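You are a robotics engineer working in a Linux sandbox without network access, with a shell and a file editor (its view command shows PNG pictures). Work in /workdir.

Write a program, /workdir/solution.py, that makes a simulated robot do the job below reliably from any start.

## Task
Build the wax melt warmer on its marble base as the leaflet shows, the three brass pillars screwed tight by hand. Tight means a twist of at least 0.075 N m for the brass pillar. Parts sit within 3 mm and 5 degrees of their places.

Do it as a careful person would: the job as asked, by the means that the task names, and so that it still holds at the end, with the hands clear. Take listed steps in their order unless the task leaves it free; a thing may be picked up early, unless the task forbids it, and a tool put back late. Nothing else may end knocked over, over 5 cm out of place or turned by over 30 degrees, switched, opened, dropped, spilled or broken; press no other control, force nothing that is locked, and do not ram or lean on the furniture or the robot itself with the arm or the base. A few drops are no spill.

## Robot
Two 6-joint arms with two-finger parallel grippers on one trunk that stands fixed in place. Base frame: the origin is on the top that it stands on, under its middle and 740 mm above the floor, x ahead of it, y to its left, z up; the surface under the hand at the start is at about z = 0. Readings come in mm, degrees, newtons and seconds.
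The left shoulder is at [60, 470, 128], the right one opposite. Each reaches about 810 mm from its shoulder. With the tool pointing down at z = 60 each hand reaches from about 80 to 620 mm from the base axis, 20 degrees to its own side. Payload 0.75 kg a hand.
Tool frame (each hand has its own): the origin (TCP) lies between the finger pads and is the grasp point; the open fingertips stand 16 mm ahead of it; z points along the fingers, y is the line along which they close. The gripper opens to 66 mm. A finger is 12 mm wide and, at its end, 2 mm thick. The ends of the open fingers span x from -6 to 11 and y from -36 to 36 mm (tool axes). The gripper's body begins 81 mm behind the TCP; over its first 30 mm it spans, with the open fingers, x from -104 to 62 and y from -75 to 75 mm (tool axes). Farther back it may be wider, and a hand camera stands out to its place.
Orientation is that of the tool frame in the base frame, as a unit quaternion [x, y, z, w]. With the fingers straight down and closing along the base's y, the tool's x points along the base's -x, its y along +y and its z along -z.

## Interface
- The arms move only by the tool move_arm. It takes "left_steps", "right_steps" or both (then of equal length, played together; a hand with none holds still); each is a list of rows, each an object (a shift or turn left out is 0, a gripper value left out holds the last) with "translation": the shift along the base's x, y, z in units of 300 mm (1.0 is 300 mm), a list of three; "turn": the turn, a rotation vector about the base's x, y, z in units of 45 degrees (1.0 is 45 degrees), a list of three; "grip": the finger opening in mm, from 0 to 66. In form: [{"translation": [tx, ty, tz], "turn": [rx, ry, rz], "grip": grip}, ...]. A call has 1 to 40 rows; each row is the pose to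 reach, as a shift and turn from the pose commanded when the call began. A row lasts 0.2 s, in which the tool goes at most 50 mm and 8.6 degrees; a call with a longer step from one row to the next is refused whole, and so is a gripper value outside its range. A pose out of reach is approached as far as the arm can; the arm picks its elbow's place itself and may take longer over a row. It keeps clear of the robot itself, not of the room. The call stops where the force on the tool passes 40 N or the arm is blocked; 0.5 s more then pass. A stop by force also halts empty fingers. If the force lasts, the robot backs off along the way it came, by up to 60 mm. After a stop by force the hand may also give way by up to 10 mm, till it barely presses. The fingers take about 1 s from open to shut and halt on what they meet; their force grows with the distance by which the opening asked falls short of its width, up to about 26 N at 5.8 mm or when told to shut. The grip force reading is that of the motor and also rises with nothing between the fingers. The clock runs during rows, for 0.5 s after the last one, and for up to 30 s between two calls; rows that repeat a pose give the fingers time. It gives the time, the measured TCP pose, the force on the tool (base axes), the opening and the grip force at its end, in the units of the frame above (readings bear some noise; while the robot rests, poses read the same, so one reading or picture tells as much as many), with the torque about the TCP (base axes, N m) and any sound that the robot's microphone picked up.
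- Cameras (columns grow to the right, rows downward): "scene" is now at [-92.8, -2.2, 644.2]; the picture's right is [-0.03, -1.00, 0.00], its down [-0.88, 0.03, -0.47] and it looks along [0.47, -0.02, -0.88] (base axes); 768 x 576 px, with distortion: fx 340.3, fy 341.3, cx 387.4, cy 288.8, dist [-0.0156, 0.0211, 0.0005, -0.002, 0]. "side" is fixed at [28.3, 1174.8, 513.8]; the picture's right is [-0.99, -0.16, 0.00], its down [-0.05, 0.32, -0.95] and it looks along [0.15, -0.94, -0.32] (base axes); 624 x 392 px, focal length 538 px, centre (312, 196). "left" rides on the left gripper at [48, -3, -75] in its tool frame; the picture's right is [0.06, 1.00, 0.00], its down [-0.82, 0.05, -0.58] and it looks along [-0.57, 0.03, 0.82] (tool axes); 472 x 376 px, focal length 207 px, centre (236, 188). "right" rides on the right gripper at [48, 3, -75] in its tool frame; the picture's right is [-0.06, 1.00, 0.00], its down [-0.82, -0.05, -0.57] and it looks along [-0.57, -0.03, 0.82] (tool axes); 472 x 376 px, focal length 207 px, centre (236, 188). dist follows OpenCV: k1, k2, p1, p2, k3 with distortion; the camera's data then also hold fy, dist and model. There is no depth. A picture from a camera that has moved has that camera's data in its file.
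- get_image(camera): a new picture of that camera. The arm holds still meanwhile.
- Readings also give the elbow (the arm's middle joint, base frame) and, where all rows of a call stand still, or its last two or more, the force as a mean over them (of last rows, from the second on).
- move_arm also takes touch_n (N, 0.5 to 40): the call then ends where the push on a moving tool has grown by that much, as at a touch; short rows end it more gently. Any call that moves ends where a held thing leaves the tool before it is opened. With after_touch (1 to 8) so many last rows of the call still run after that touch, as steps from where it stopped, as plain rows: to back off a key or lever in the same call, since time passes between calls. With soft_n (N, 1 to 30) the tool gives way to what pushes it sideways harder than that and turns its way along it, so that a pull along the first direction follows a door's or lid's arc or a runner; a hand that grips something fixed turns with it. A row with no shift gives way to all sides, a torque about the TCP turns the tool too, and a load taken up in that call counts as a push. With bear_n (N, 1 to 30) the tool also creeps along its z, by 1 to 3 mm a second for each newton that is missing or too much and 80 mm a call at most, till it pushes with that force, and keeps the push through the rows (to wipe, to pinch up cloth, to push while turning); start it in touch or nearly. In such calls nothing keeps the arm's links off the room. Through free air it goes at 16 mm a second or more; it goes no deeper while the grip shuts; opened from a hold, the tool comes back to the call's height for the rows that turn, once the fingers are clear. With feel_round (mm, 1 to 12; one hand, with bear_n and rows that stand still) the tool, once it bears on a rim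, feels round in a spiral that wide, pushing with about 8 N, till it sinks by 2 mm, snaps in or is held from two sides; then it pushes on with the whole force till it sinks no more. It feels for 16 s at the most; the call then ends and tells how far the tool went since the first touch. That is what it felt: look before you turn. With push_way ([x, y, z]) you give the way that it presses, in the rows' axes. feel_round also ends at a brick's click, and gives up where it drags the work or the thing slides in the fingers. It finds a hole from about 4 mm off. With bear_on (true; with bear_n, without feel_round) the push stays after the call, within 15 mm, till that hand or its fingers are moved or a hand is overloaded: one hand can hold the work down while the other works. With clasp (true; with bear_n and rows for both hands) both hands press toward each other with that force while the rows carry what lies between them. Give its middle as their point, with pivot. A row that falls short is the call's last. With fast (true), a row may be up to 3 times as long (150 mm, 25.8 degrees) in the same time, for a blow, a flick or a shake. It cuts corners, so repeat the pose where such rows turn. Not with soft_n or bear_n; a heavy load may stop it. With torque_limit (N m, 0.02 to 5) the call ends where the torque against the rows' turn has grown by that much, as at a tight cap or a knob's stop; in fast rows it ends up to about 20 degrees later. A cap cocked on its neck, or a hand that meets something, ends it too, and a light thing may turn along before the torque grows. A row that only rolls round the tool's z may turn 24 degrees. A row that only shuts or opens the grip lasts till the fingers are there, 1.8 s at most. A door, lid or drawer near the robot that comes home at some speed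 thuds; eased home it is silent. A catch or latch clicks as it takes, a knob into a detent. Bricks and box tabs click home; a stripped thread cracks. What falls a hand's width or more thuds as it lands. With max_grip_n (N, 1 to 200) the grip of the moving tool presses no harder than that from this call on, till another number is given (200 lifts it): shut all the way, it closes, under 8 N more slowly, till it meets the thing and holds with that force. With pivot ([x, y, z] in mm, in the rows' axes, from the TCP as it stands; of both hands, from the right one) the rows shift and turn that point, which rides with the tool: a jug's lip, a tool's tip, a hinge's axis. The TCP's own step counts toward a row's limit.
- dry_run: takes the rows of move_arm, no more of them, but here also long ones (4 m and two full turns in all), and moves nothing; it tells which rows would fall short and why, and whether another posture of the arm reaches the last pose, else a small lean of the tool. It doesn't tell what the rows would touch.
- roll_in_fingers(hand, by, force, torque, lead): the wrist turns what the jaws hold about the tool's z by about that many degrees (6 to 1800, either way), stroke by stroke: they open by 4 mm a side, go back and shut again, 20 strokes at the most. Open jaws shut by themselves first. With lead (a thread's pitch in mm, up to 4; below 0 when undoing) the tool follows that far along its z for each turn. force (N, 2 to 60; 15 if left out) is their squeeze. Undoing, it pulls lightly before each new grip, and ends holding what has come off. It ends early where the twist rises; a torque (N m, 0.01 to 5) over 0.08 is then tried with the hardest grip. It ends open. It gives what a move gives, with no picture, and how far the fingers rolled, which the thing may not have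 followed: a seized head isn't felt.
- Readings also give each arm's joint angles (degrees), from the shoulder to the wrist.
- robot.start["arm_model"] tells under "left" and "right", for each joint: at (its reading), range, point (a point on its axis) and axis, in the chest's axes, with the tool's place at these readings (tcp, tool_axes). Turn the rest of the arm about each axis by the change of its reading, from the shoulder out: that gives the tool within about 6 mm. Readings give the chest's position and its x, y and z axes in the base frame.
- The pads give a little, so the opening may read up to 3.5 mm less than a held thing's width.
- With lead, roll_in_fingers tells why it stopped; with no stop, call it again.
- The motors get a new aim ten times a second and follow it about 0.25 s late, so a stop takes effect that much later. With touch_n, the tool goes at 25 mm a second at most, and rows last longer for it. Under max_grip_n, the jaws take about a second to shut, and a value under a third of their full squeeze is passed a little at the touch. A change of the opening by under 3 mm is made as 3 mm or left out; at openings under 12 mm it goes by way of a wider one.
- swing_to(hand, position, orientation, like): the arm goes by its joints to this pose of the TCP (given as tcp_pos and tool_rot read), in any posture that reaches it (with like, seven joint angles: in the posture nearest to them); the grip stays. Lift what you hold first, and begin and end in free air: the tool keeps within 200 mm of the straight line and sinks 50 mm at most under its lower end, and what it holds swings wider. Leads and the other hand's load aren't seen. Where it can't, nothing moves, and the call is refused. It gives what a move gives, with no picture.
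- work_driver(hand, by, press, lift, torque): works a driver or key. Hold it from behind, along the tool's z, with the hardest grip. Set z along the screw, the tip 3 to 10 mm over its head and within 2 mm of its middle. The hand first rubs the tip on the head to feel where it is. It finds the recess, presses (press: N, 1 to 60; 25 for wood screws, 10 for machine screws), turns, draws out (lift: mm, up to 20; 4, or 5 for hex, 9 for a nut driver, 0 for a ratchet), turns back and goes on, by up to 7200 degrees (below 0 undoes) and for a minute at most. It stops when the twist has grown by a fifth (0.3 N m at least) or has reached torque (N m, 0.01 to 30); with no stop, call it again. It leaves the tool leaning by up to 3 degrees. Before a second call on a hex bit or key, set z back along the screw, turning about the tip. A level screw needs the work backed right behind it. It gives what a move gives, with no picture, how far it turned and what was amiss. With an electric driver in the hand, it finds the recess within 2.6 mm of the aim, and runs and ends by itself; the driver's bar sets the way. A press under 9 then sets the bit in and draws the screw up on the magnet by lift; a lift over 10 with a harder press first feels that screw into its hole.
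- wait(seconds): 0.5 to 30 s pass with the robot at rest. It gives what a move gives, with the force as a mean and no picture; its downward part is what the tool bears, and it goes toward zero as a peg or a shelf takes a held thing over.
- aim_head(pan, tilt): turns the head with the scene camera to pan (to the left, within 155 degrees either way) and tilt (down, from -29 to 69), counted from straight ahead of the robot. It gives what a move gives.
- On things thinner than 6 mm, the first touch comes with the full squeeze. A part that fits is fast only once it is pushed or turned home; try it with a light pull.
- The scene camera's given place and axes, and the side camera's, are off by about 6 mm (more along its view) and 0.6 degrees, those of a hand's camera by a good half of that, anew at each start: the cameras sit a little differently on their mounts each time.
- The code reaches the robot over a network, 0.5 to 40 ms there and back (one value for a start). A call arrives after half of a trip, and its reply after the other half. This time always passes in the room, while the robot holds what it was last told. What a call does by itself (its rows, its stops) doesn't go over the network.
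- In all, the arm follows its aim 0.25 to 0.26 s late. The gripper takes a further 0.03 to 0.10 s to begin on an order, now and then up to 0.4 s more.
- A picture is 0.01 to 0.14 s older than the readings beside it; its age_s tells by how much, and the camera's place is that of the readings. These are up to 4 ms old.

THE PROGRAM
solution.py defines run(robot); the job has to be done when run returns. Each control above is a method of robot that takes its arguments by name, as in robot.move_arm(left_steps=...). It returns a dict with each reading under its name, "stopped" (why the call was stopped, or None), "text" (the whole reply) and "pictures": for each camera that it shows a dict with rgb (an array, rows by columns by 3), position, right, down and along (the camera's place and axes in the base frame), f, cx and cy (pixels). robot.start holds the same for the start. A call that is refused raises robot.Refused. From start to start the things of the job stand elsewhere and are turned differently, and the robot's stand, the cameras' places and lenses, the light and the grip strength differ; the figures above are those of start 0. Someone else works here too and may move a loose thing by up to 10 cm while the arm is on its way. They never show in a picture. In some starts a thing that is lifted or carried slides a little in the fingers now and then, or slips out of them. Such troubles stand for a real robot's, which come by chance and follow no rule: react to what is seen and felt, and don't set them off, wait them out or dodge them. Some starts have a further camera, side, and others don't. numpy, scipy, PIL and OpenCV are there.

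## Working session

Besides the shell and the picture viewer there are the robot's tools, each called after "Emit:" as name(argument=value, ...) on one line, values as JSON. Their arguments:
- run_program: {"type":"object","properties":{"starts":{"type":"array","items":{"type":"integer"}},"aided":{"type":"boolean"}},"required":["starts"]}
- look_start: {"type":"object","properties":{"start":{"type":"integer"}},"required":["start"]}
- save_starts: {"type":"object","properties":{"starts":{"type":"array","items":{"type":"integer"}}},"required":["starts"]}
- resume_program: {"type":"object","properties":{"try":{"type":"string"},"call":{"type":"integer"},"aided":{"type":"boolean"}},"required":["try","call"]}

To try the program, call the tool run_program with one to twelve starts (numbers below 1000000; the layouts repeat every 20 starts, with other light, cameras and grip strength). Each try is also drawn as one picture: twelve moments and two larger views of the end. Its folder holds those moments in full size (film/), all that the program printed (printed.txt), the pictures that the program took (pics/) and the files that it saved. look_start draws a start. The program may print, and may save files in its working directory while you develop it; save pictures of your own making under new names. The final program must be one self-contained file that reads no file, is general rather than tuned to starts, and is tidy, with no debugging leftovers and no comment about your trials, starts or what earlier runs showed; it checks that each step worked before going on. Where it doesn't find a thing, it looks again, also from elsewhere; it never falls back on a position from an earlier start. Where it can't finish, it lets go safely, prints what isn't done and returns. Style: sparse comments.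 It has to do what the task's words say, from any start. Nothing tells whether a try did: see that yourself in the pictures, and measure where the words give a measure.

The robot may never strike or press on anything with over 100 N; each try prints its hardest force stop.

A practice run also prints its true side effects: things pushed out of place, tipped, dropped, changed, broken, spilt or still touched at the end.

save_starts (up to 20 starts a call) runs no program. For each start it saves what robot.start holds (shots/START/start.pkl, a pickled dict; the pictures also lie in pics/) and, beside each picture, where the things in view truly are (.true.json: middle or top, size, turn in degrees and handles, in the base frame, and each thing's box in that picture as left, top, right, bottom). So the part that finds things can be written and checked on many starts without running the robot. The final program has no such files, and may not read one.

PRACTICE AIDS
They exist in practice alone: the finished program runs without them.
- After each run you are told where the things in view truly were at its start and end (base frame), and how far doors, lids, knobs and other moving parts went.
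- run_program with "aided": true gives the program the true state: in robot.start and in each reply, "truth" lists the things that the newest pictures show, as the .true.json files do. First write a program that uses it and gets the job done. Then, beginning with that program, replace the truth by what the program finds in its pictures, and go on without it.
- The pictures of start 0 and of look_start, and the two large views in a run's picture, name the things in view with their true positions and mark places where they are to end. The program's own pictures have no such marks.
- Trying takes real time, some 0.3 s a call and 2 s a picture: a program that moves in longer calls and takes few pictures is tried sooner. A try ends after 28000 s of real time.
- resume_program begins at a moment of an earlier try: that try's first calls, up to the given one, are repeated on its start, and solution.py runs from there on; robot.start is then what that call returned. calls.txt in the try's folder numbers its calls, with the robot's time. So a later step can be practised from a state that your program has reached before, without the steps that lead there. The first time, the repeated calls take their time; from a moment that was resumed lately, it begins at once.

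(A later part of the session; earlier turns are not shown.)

View /workdir/v/a.png

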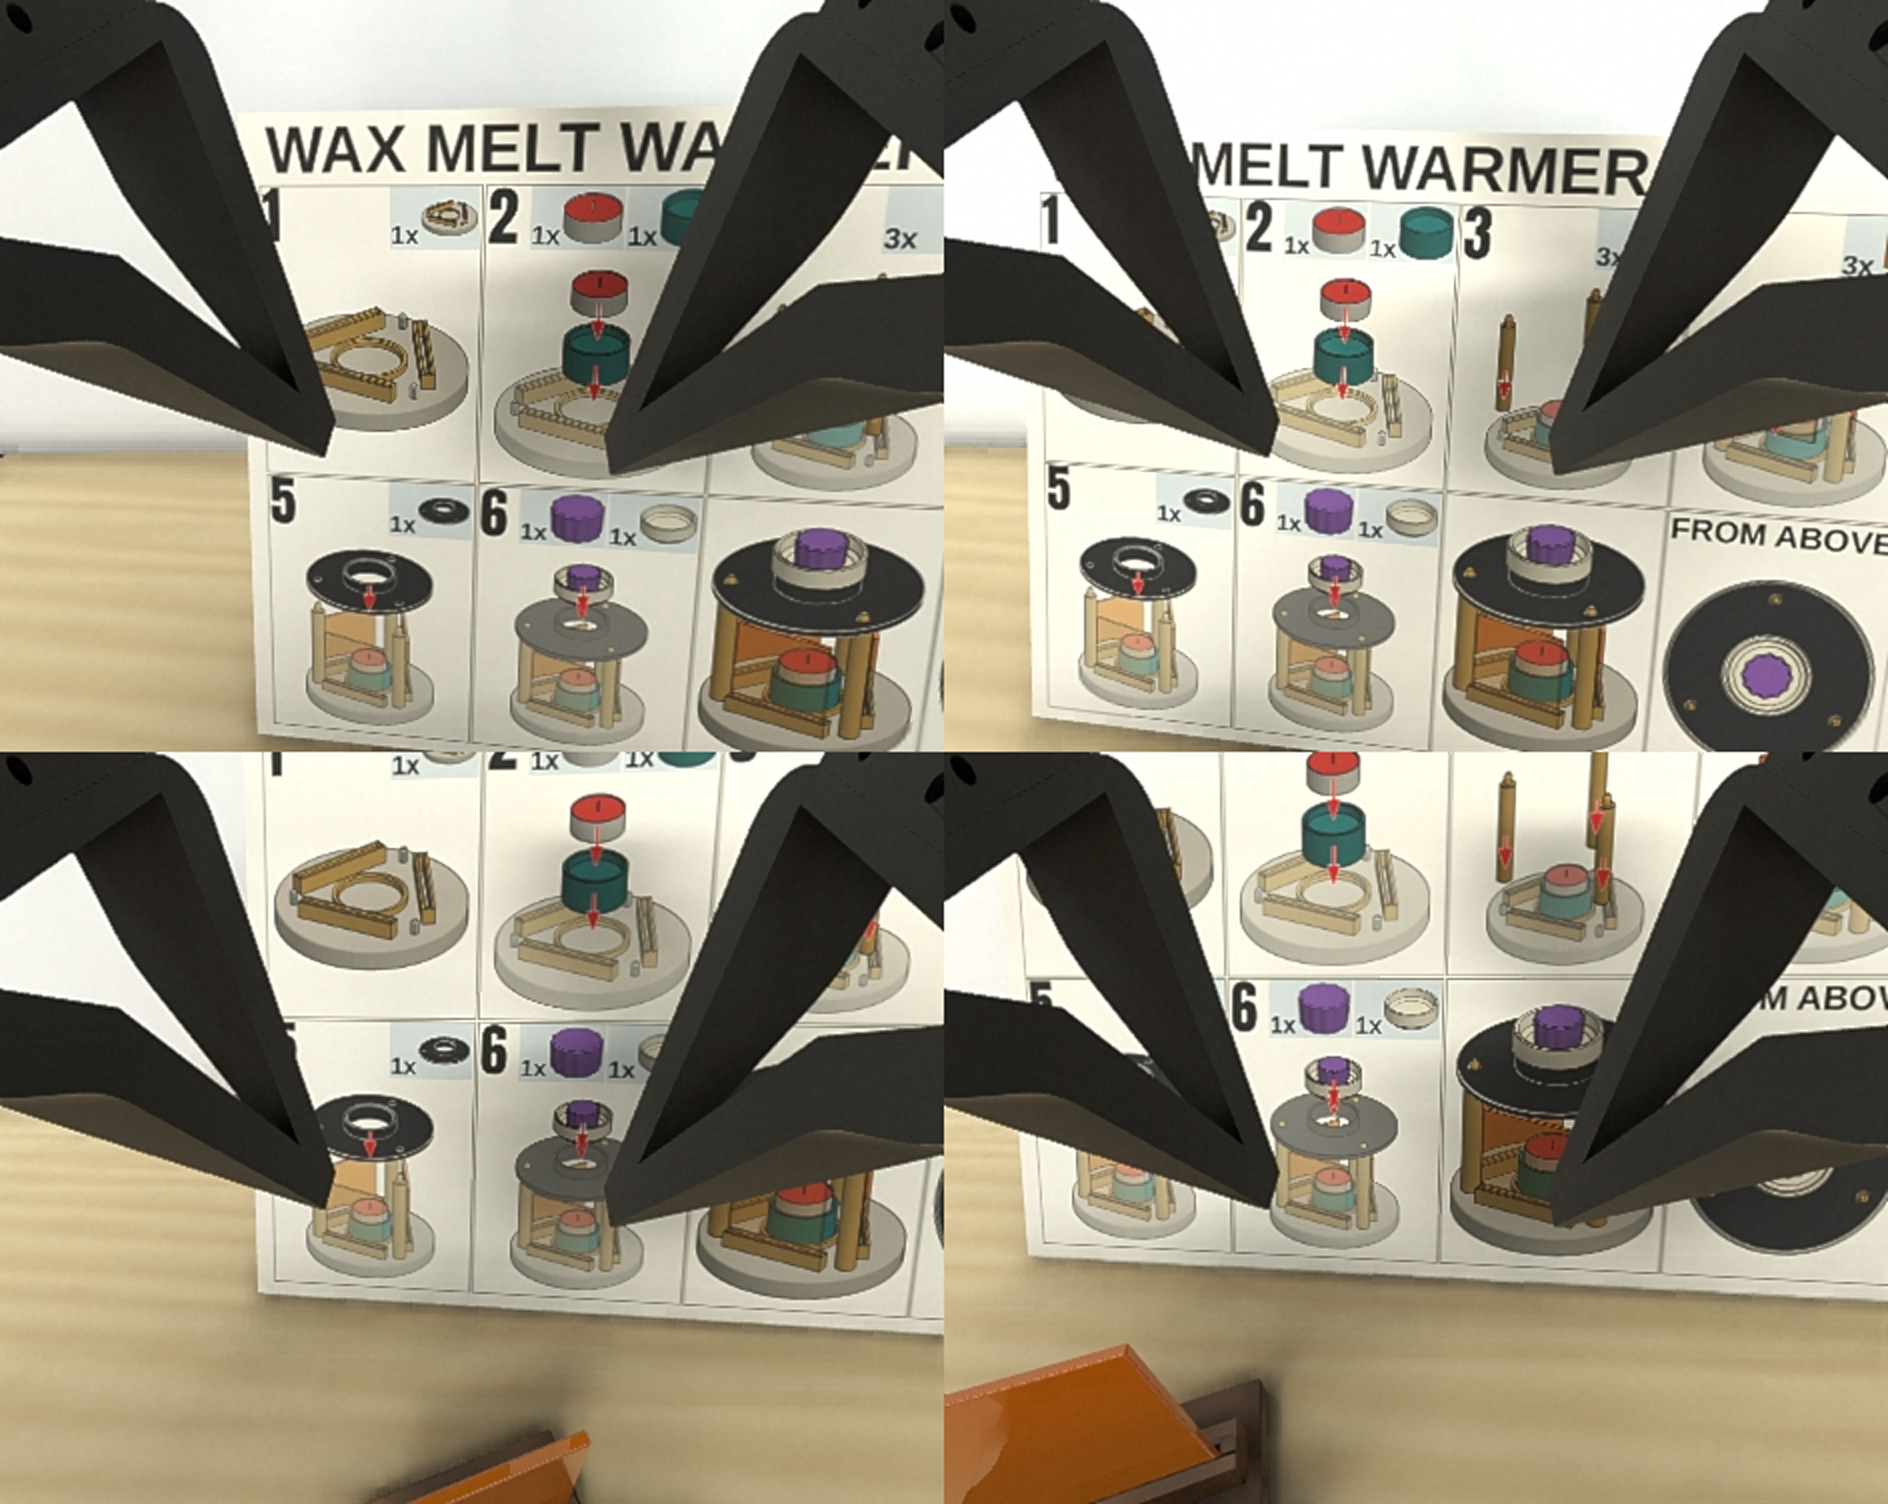

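View /workdir/v/b.png

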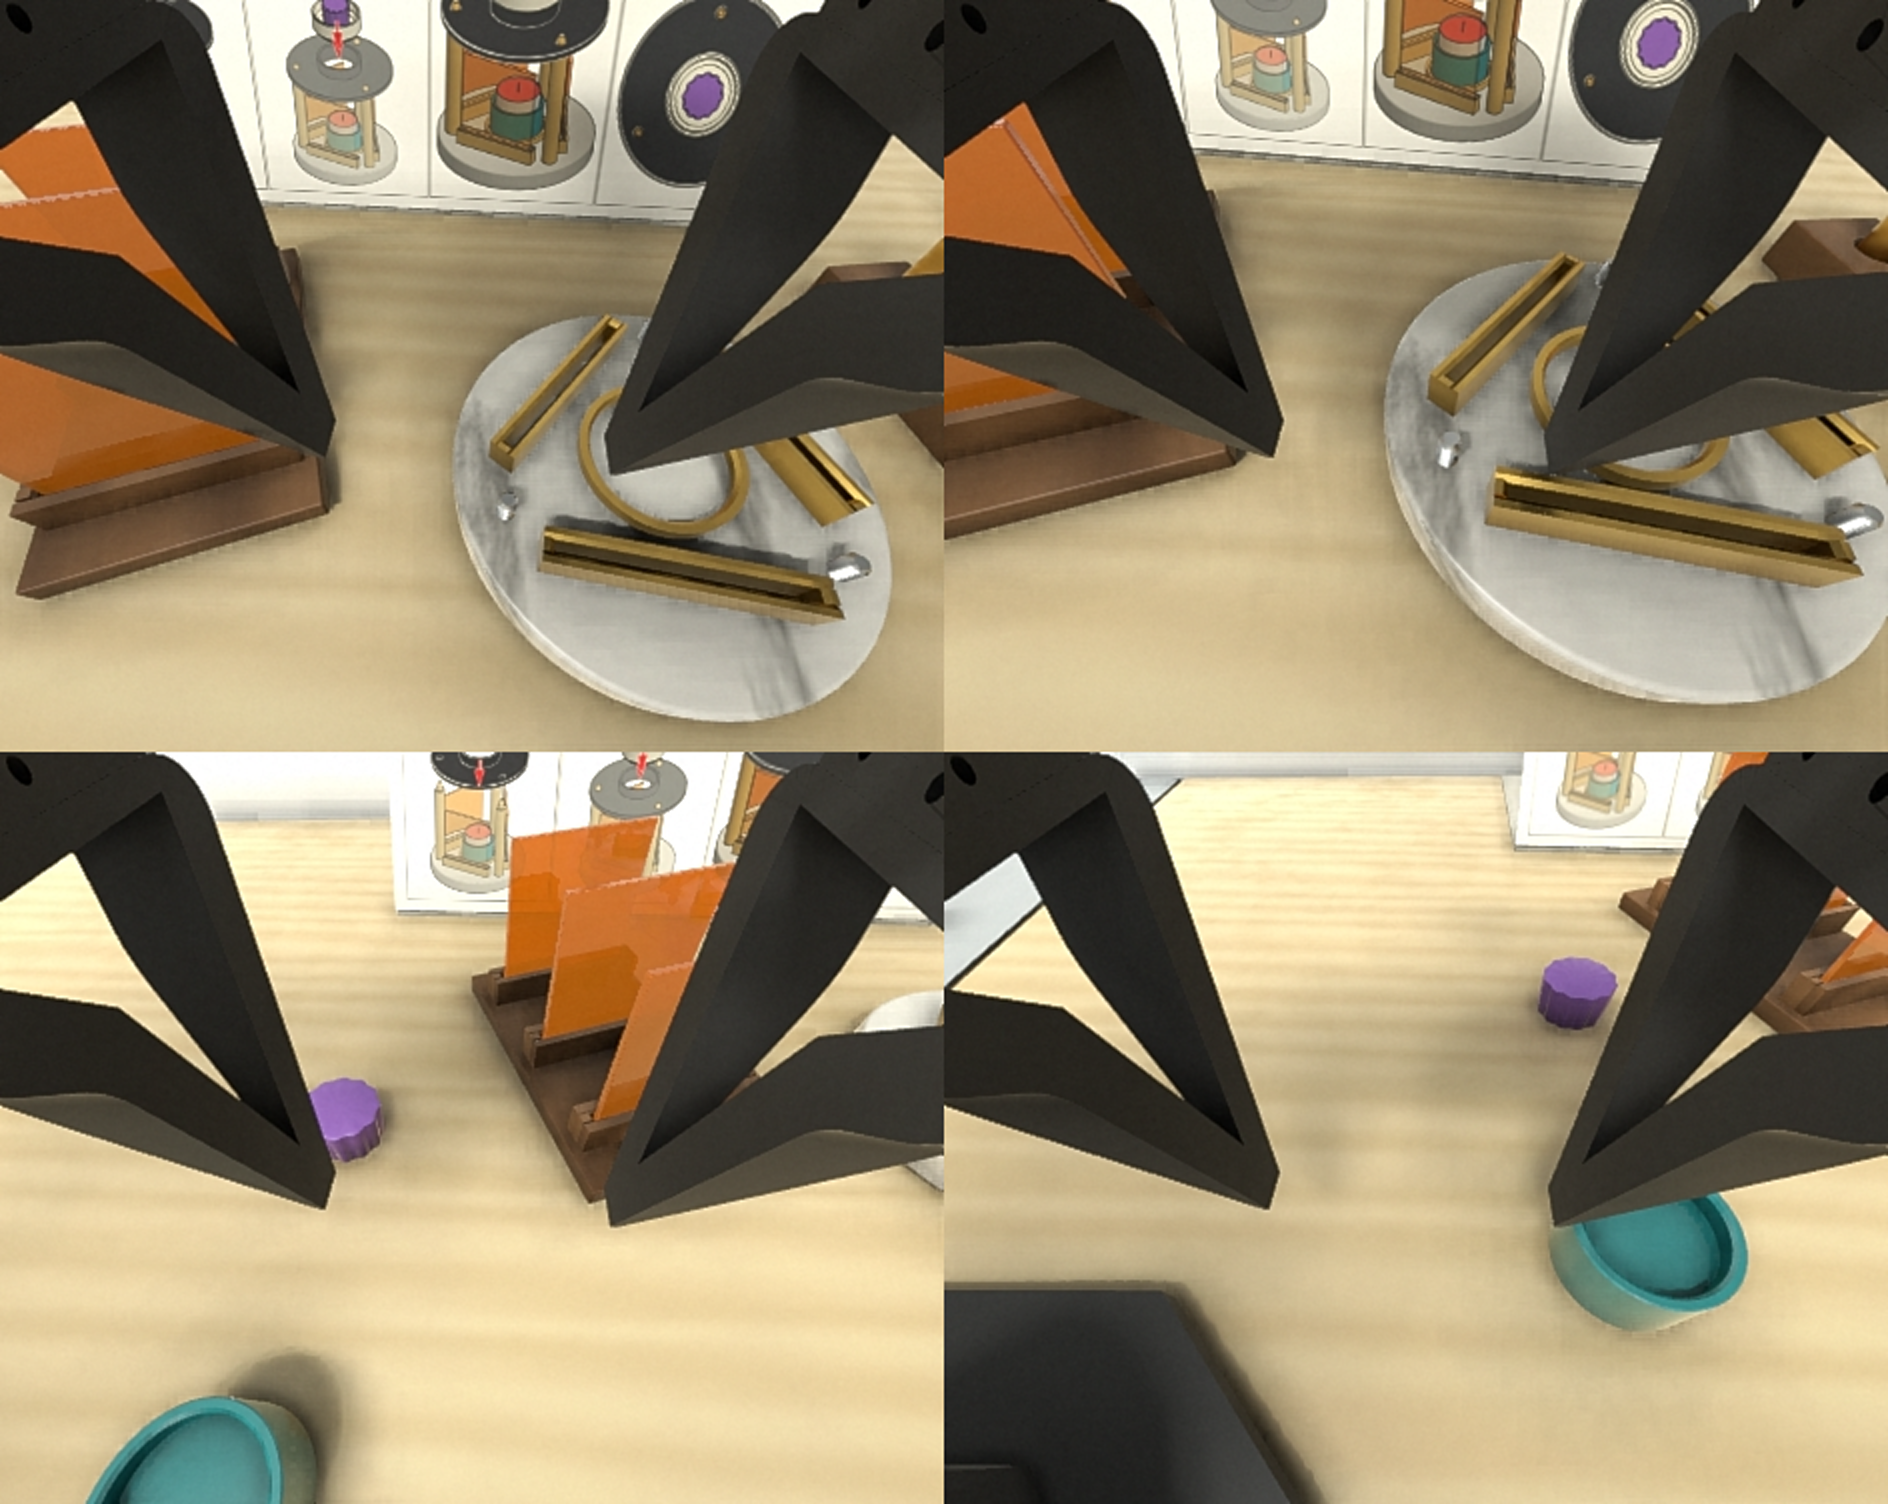

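View /workdir/v/c.png

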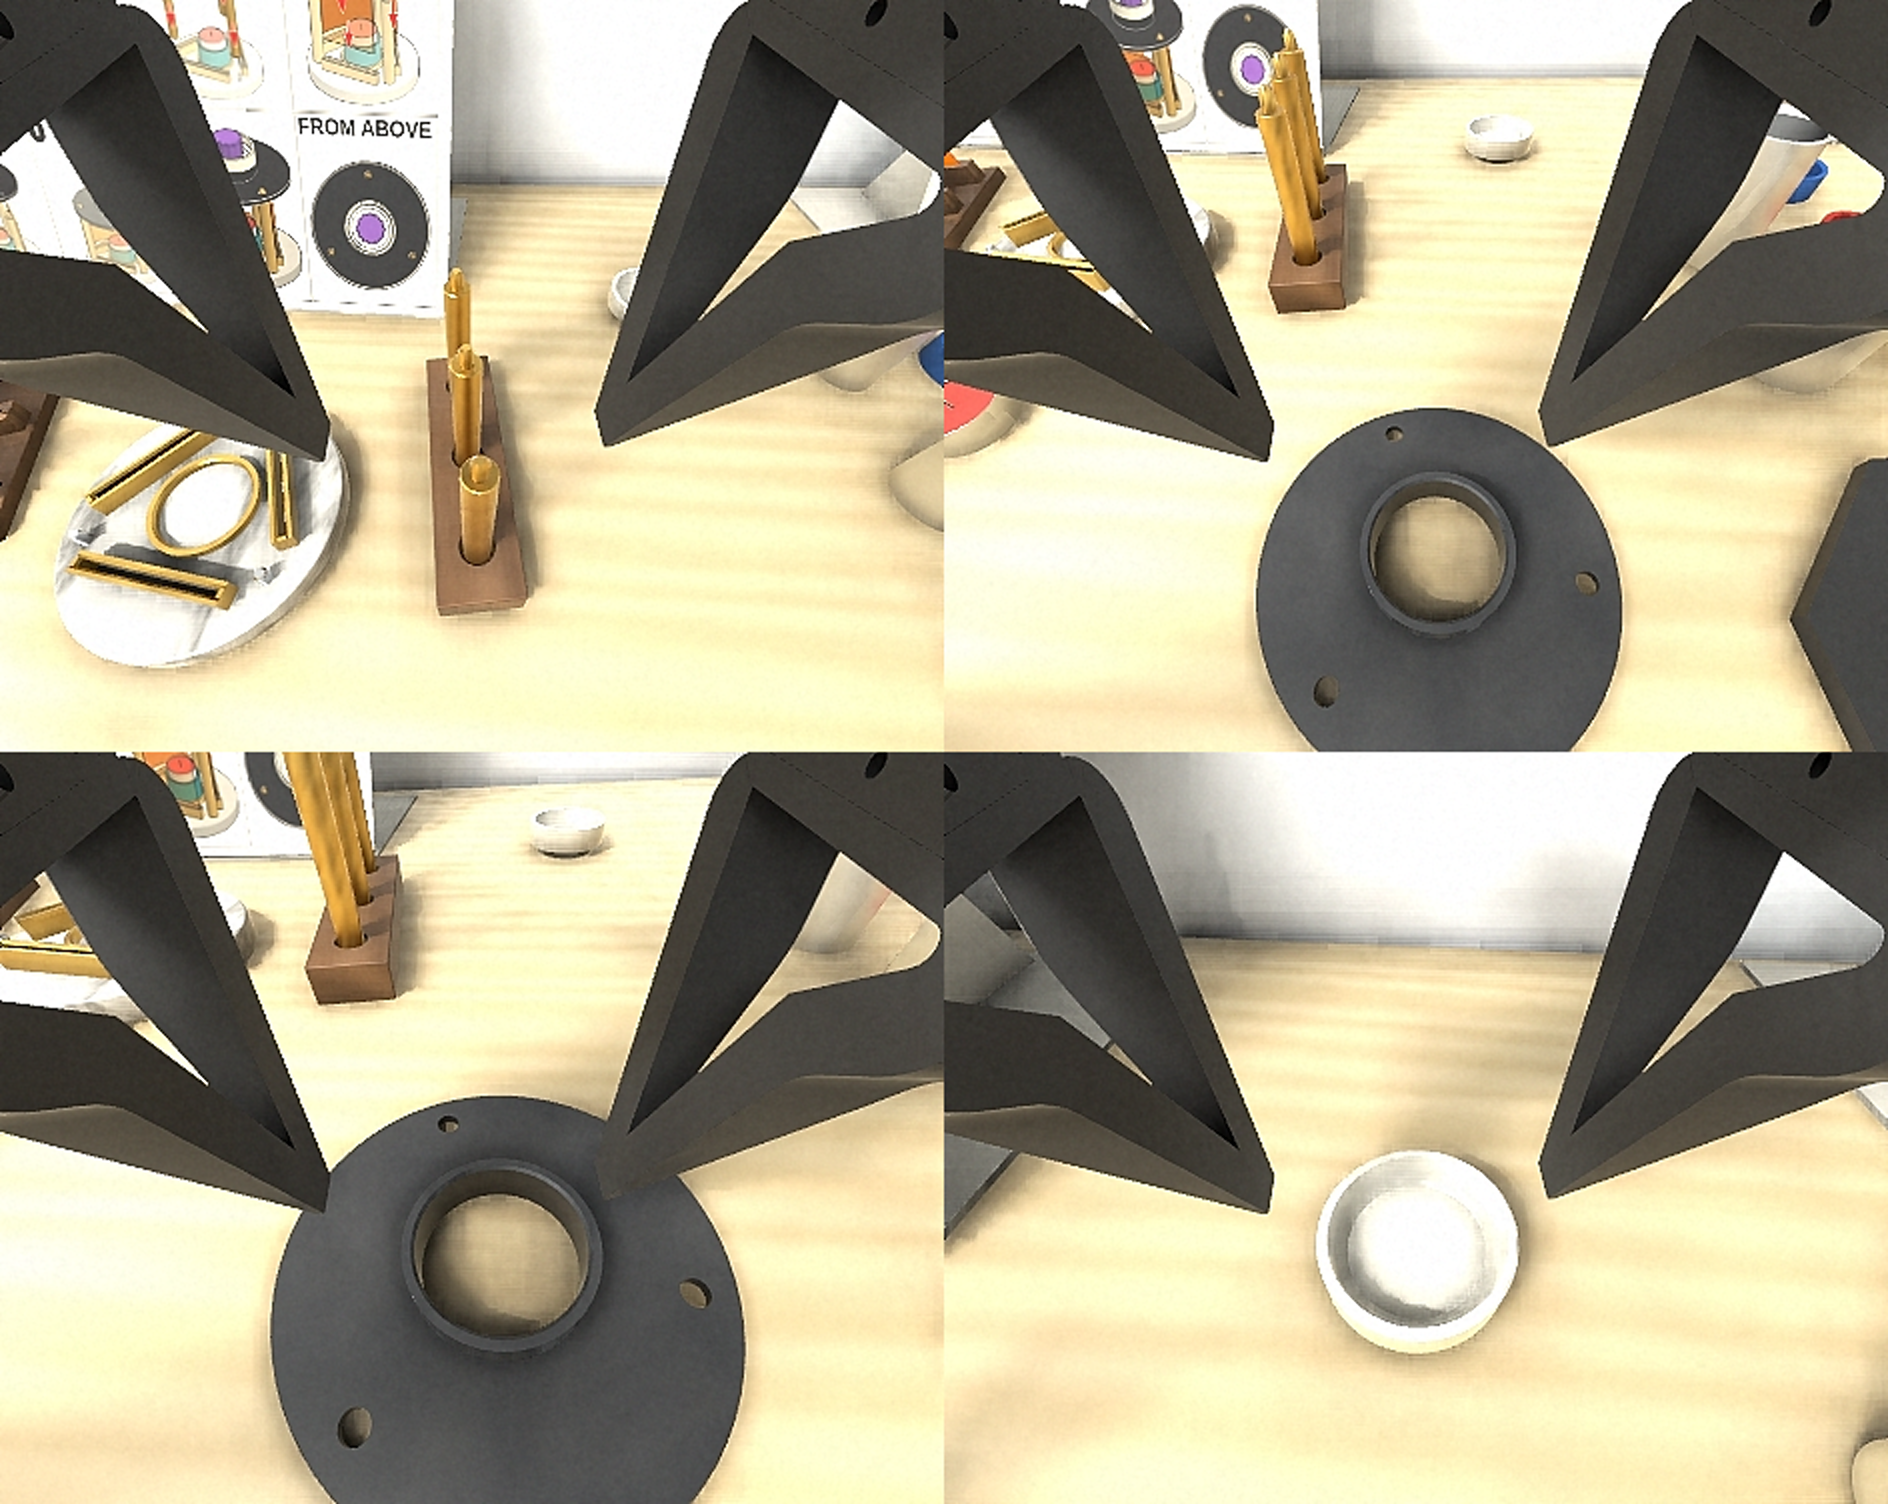

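```bash
cd /workdir; mkdir -p src; cat > src/kin.py <<'E'
import numpy as np
from scipy.spatial.transform import Rotation as Ro

UP = np.array([0.0, 0.0, 1.0])
DOWN = np.diag([-1.0, 1.0, -1.0])
UPPER, FORE, HAND, CRANK = 305.85, 300.0, 199.7, 11.23


def rot(v):
    return Ro.from_rotvec(np.radians(v)).as_matrix()


def rotvec(R):
    return np.degrees(Ro.from_matrix(R).as_rotvec())


def rz(a):
    return rot([0, 0, a])


def ry(a):
    return rot([0, a, 0])


def pose(R, p):
    T = np.eye(4)
    T[:3, :3], T[:3, 3] = R, p
    return T


def inv(T):
    return pose(T[:3, :3].T, -T[:3, :3].T @ T[:3, 3])


def apply(T, P):
    return np.asarray(P, float) @ T[:3, :3].T + T[:3, 3]


def wrap(a, period=360.0):
    return (a + period / 2) % period - period / 2


def fk(shoulder, q):
    A = rz(q[0])
    p = shoulder + A @ ry(q[1] + CRANK) @ UP * UPPER
    A = A @ ry(q[1] + q[2])
    p = p + A @ UP * FORE
    A = A @ rz(q[3]) @ ry(q[4]) @ rz(q[5])
    return pose(A, p + A @ UP * HAND)


def ik(shoulder, T):
    w = T[:3, 3] - T[:3, 2] * HAND - shoulder
    d = np.linalg.norm(w)
    bend = np.degrees(np.arccos(np.clip((d * d - UPPER ** 2 - FORE ** 2) / (2 * UPPER * FORE), -1, 1)))
    lift = np.degrees(np.arctan2(FORE * np.sin(np.radians(bend)), UPPER + FORE * np.cos(np.radians(bend))))
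    q0 = np.degrees(np.arctan2(w[1], w[0]))
    q1 = np.degrees(np.arctan2(np.hypot(w[0], w[1]), w[2])) - lift - CRANK
    q2 = bend + CRANK
    W = (rz(q0) @ ry(q1 + q2)).T @ T[:3, :3]
    q3 = np.degrees(np.arctan2(W[1, 2], W[0, 2]))
    q4 = np.degrees(np.arccos(np.clip(W[2, 2], -1, 1)))
    q5 = np.degrees(np.arctan2(W[2, 1], -W[2, 0]))
    return np.array([q0, q1, q2, q3, q4, q5]), d
E
cat > exp1.py <<'E'
import pickle
LOG=[]
class Arm:
    def __init__(s, robot, h):
        s.r=robot; s.h=h
        s.sh=np.array([60,470 if h=='left' else -470,128.2])
        s.T=pose(DOWN,np.array(robot.start[h+'_tcp_pos'],float))
        s.T[:3,:3]=Ro.from_quat(robot.start[h+'_tool_rot']).as_matrix()
    def go(s,p,R=None,grip=None,step=30,hold=2,tag='',**k):
        p=np.array(p,float); R=s.T[:3,:3] if R is None else R
        q,dd=ik(s.sh,pose(R,p))
        assert dd<600,(p,dd)
        d=p-s.T[:3,3]; w=rotvec(R@s.T[:3,:3].T)
        n=int(max(1,np.ceil(np.linalg.norm(d)/step),np.ceil(np.linalg.norm(w)/8)))
        rows=[dict(translation=list(d*(i+1)/n/300),turn=list(w*(i+1)/n/45)) for i in range(n)]
        if grip is not None:
            for r in rows: r['grip']=grip
        rows+= [rows[-1]]*hold
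        o=s.r.move_arm(**{s.h+'_steps':rows},**k)
        s.T=pose(R,p); s.note(o,tag)
        return o
    def note(s,o,tag):
        s.M=pose(Ro.from_quat(o[s.h+'_tool_rot']).as_matrix(),o[s.h+'_tcp_pos']); s.o=o
        LOG.append(dict(h=s.h,tag=tag,cmd=s.T.copy(),M=s.M,o={k:v for k,v in o.items() if k not in('pictures',)}))
    def pic(s,tag=''):
        o=s.r.get_image(camera=s.h)
        LOG.append(dict(h=s.h,tag=tag,cmd=s.T.copy(),M=s.M,o={k:v for k,v in s.o.items() if k not in('pictures',)},pic=o['pictures'][s.h],truth=o.get('truth')))
def run(robot):
    L=Arm(robot,'left'); R=Arm(robot,'right')
    tr={t['name']:t for t in robot.start['truth']}
    b=np.array(tr['marble warmer base']['centre']); b[2]=0
    R.go([200,-380,250],DOWN)
    for A,O in ((L,R),(R,L)):
        az=np.degrees(np.arctan2(b[1]-A.sh[1],b[0]-A.sh[0]))
        u=rz(az)@np.array([1.,0,0]); v=rz(az)@np.array([0,1.,0])
        c=b-u*15+UP*150
        A.go(c-u*20+UP*20,rz(az)@DOWN)
        A.go(c,rz(az)@DOWN)
        for k in range(3): A.note(robot.wait(seconds=1),'wait')
        if A is L:
            for ax in (UP,u,v):
                for t in [2,4,6,8,10,12,14,16,14,12,10,8,6,4,2,0,-2,-4,-6,-8,-6,-4,-2,0]:
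                    A.go(c+ax*t,tag='step')
            for t in [1,2,3,4,3,2,1,0,-1,-2,-1,0]:
                A.go(c,rz(az+t)@DOWN,tag='roll')
            for t in [1,2,3,4,3,2,1,0,-1,-2,-1,0]:
                A.go(c,rz(az)@ry(t)@DOWN,tag='pitch')
        for yaw in (0,-60,-120,-60,0,60,120,60):
            A.go(c,rz(az+yaw)@DOWN); A.pic('base')
        A.go(c,rz(az)@DOWN)
        for dz,du,dv in ((-40,0,0),(-80,0,0),(-80,20,0),(-80,-20,0),(-40,-50,0),(0,-100,0),(0,-100,60),(0,-100,-60),(60,-100,0)):
            A.go(c+UP*dz+u*du+v*dv); A.pic('base')
        for t in (15,30):
            A.go(c-u*30,rz(az)@ry(-t)@DOWN); A.pic('base')
        A.go(c-u*30,rz(az)@DOWN)
        for g in (40,20,10,0,66):
            A.go(c-u*30,grip=g,hold=6); A.pic('grip')
        A.go([200,np.sign(A.sh[1])*350,250],DOWN)
    pickle.dump(LOG,open('log.pkl','wb'))
E
cat src/kin.py exp1.py > solution.py; python3 -c "
from src.kin import *
import pickle
d=pickle.load(open('shots/0/start.pkl','rb'))
for h,s in (('left',1),('right',-1)):
    T=pose(Ro.from_quat(d[h+'_tool_rot']).as_matrix(),d[h+'_tcp_pos']); sh=np.array([60,470*s,128.2])
    q,_=ik(sh,T); print(q.round(2),d['arm_model'][h]['at'],(fk(sh,q)-T).round(3).max())
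for s in range(20):
    d=pickle.load(open(f'shots/{s}/start.pkl','rb'))
    print(s,d['arm_model']['left']['point'][1],d['chest position'],d['head pan, tilt'],d['pictures']['scene']['position'],[ (k,p['f'],'dist' in p,p['rgb'].shape[:2]) for k,p in d['pictures'].items()],d['left_tcp_pos'],d['right_tcp_pos'])
"
```

```text
[-5.4290e+01  2.9570e+01  4.9670e+01  6.0000e-02  1.0142e+02 -5.4280e+01] [54.27, 29.68, 0.0, 49.46, -0.02, 101.62, 54.17] 0.0
[4.9820e+01 5.7000e+00 7.1630e+01 4.0000e-02 1.0315e+02 4.9830e+01] [49.8, 5.77, 0.0, 71.51, 0.11, 103.31, 49.75] 0.0
0 [60.0, 470.0, 0.0] [0.3, 0.0, 128.2] [-1.9, 61.9] [-92.8  -2.2 644.2] [('scene', 340.3, True, (576, 768)), ('right', 206.6, False, (376, 472)), ('left', 206.6, False, (376, 472)), ('side', 538.5, False, (392, 624))] [347.5, 70.4, 216.0] [305.1, -179.5, 286.9]
1 [60.0, 470.0, 0.0] [-0.0, -0.1, 127.9] [11.0, 58.8] [-90.3  13.6 648. ] [('scene', 392.1, True, (576, 768)), ('right', 206.6, False, (376, 472)), ('left', 206.6, False, (376, 472)), ('side', 538.5, False, (392, 624))] [296.6, 194.4, 277.6] [348.1, -66.8, 238.1]
2 [60.0, 470.0, 0.0] [-0.1, 0.0, 128.1] [-8.8, 62.8] [-94.7 -10.1 643.2] [('scene', 358.6, True, (576, 768)), ('right', 206.6, False, (376, 472)), ('left', 206.6, False, (376, 472)), ('side', 538.5, False, (392, 624))] [352.4, 33.3, 215.3] [372.5, -378.4, 249.5]
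3 [60.0, 470.0, 0.0] [0.2, -0.1, 128.0] [7.1, 64.2] [-96.2   8.  641.6] [('scene', 300.1, True, (576, 768)), ('right', 206.6, False, (376, 472)), ('left', 206.6, False, (376, 472)), ('side', 537.6, False, (392, 624))] [336.7, 108.7, 215.4] [327.5, -135.3, 216.6]
4 [60.0, 470.0, 0.0] [0.1, 0.0, 128.1] [3.9, 64.5] [-96.3   4.3 641.2] [('scene', 385.4, True, (576, 768)), ('right', 206.6, False, (376, 472)), ('left', 206.6, False, (376, 472)), ('side', 538.5, False, (392, 624))] [363.1, 208.0, 216.2] [325.0, -140.0, 215.3]
5 [60.0, 470.0, 0.0] [-0.1, -0.1, 127.9] [14.2, 55.9] [-87.7  18.3 651.6] [('scene', 303.6, True, (576, 768)), ('right', 206.6, False, (376, 472)), ('left', 206.6, False, (376, 472)), ('side', 538.5, False, (392, 624))] [342.8, 87.8, 215.7] [330.7, -126.5, 216.5]
6 [60.0, 470.0, 0.0] [0.0, 0.0, 127.9] [12.7, 56.5] [-88.1  16.2 650.8] [('scene', 388.2, True, (576, 768)), ('right', 206.6, False, (376, 472)), ('left', 206.6, False, (376, 472)), ('side', 512.2, False, (392, 624))] [347.9, 232.9, 217.3] [289.0, -26.4, 263.1]
7 [60.0, 470.0, 0.0] [0.1, 0.0, 128.2] [18.8, 55.2] [-88.8  24.3 652.5] [('scene', 383.7, True, (576, 768)), ('right', 206.6, False, (376, 472)), ('left', 206.6, False, (376, 472)), ('side', 538.5, False, (392, 624))] [374.9, 186.3, 216.9] [329.8, -129.7, 216.6]
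8 [60.0, 470.0, 0.0] [-0.0, -0.0, 128.1] [13.7, 62.8] [-95.8  15.6 643.2] [('scene', 287.1, True, (576, 768)), ('right', 206.6, False, (376, 472)), ('left', 206.6, False, (376, 472)), ('side', 538.5, False, (392, 624))] [306.9, 177.5, 293.8] [277.9, -83.6, 272.3]
9 [60.0, 470.0, 0.0] [-0.1, -0.1, 128.0] [-3.0, 56.3] [-86.1  -3.8 651.1] [('scene', 351.9, True, (576, 768)), ('right', 206.6, False, (376, 472)), ('left', 206.6, False, (376, 472)), ('side', 538.5, False, (392, 624))] [333.5, 119.1, 237.2] [268.6, -110.8, 271.2]
10 [60.0, 470.0, 0.0] [-0.1, -0.0, 128.0] [8.7, 57.7] [-88.5  11.  649.2] [('scene', 377.0, True, (576, 768)), ('right', 206.6, False, (376, 472)), ('left', 206.6, False, (376, 472)), ('side', 538.5, False, (392, 624))] [315.3, 161.9, 254.9] [379.5, -175.8, 215.5]
11 [60.0, 470.0, 0.0] [-0.2, 0.0, 128.0] [5.6, 58.2] [-88.6   7.  648.7] [('scene', 335.6, True, (576, 768)), ('right', 206.6, False, (376, 472)), ('left', 206.6, False, (376, 472)), ('side', 527.0, False, (392, 624))] [377.6, 180.5, 216.1] [332.8, -120.8, 215.4]
12 [60.0, 470.0, 0.0] [-0.0, -0.0, 128.0] [7.8, 52.4] [-82.4  10.7 656.3] [('scene', 316.2, True, (576, 768)), ('right', 206.6, False, (376, 472)), ('left', 206.6, False, (376, 472)), ('side', 538.5, False, (392, 624))] [331.3, 127.1, 265.8] [333.7, -118.8, 216.1]
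13 [60.0, 470.0, 0.0] [-0.2, 0.2, 128.0] [-1.5, 58.1] [-88.1  -1.9 648.9] [('scene', 322.3, True, (576, 768)), ('right', 206.6, False, (376, 472)), ('left', 206.6, False, (376, 472)), ('side', 538.5, False, (392, 624))] [349.2, 62.6, 243.4] [300.8, -291.2, 324.9]
14 [60.0, 470.0, 0.0] [0.1, 0.0, 128.1] [-10.0, 54.4] [-85.  -13.2 653.6] [('scene', 299.1, True, (576, 768)), ('right', 206.6, False, (376, 472)), ('left', 206.6, False, (376, 472)), ('side', 538.5, False, (392, 624))] [345.5, 77.0, 214.3] [376.3, -288.7, 217.3]
15 [60.0, 470.0, 0.0] [0.1, 0.2, 127.9] [-15.2, 52.3] [-84.4 -20.6 656.5] [('scene', 397.9, True, (576, 768)), ('right', 206.6, False, (376, 472)), ('left', 206.6, False, (376, 472)), ('side', 538.5, False, (392, 624))] [353.4, 28.4, 213.9] [327.7, -341.4, 240.6]
16 [60.0, 470.0, 0.0] [-0.1, 0.1, 128.2] [-1.8, 64.9] [-96.7  -2.  640.8] [('scene', 290.6, True, (576, 768)), ('right', 206.6, False, (376, 472)), ('left', 206.6, False, (376, 472)), ('side', 523.8, False, (392, 624))] [308.0, 175.8, 248.3] [332.8, -121.3, 216.9]
17 [60.0, 470.0, 0.0] [0.0, -0.0, 128.0] [1.3, 57.7] [-87.6   1.6 649.3] [('scene', 287.2, True, (576, 768)), ('right', 206.6, False, (376, 472)), ('left', 206.6, False, (376, 472)), ('side', 538.5, False, (392, 624))] [322.0, 147.1, 216.2] [330.2, -129.0, 263.7]
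18 [60.0, 470.0, 0.0] [0.0, 0.0, 127.9] [4.4, 49.0] [-78.4   6.3 661.1] [('scene', 303.3, True, (576, 768)), ('right', 206.6, False, (376, 472)), ('left', 206.6, False, (376, 472)), ('side', 512.3, False, (392, 624))] [335.0, 116.6, 249.5] [333.6, -118.8, 215.6]
19 [60.0, 470.0, 0.0] [0.0, -0.1, 128.1] [7.7, 58.9] [-89.7   9.5 647.8] [('scene', 296.5, True, (576, 768)), ('right', 206.6, False, (376, 472)), ('left', 206.6, False, (376, 472)), ('side', 513.6, False, (392, 624))] [296.2, 195.1, 268.2] [327.1, -136.1, 261.5]
```

Emit:
run_program(starts=[0], aided=true)

```text
start 0: the program ran to its end; ended at 233 s after 209 calls; force stops 0; side effects: none; picture: runs/003_start0/film.png
truly, at the start (base frame, mm): marble warmer base middle [308.0, -23.0, 15.0], turned -100.0 degrees; teal tealight holder middle [176.0, 288.0, 13.0], turned 151.0 degrees; red night light middle [179.0, -16.0, 11.0], turned -87.0 degrees; amber pane middle [302.0, 141.0, 48.0], turned -72.0 degrees; amber pane middle [350.0, 157.0, 48.0], turned -72.0 degrees; amber pane middle [397.0, 173.0, 48.0], turned -72.0 degrees; black top plate middle [121.0, -243.0, 9.0], turned -70.0 degrees; white melt dish middle [482.0, -301.0, 11.0], turned -11.0 degrees; purple wax melt middle [301.0, 278.0, 10.0], turned 155.0 degrees; brass pillar middle [286.0, -165.0, 59.0], turned -84.0 degrees; brass pillar middle [336.0, -159.0, 59.0], turned -84.0 degrees; brass pillar middle [386.0, -154.0, 59.0], turned -84.0 degrees; pane stand middle [350.0, 157.0, 12.0], turned -72.0 degrees; warmer leaflet middle [578.0, 63.0, 133.0], turned -94.0 degrees; pillar block middle [336.0, -159.0, 11.0], turned -84.0 degrees; medium mould tube middle [323.0, -430.0, 40.0], turned -90.0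 degrees
truly, at the end (base frame, mm): marble warmer base middle [308.0, -23.0, 15.0], turned -100.0 degrees; teal tealight holder middle [176.0, 288.0, 13.0], turned 151.0 degrees; red night light middle [179.0, -16.0, 11.0], turned -87.0 degrees; amber pane middle [302.0, 141.0, 48.0], turned -72.0 degrees; amber pane middle [350.0, 157.0, 48.0], turned -72.0 degrees; amber pane middle [397.0, 173.0, 48.0], turned -72.0 degrees; black top plate middle [121.0, -243.0, 9.0], turned -70.0 degrees; white melt dish middle [482.0, -301.0, 11.0], turned -11.0 degrees; purple wax melt middle [301.0, 278.0, 10.0], turned 155.0 degrees; brass pillar middle [286.0, -165.0, 59.0], turned -84.0 degrees; brass pillar middle [336.0, -159.0, 59.0], turned -84.0 degrees; brass pillar middle [386.0, -154.0, 59.0], turned -84.0 degrees; wide mould tube middle [228.0, -430.0, 31.0], turned -90.0 degrees; medium mould tube middle [323.0, -430.0, 40.0], turned -90.0 degrees; yellow mould foot middle [228.0, -520.0, 10.0], turned -90.0 degrees; slim mould tube middle [418.0, -430.0, 50.0], turned -90.0 degrees
```

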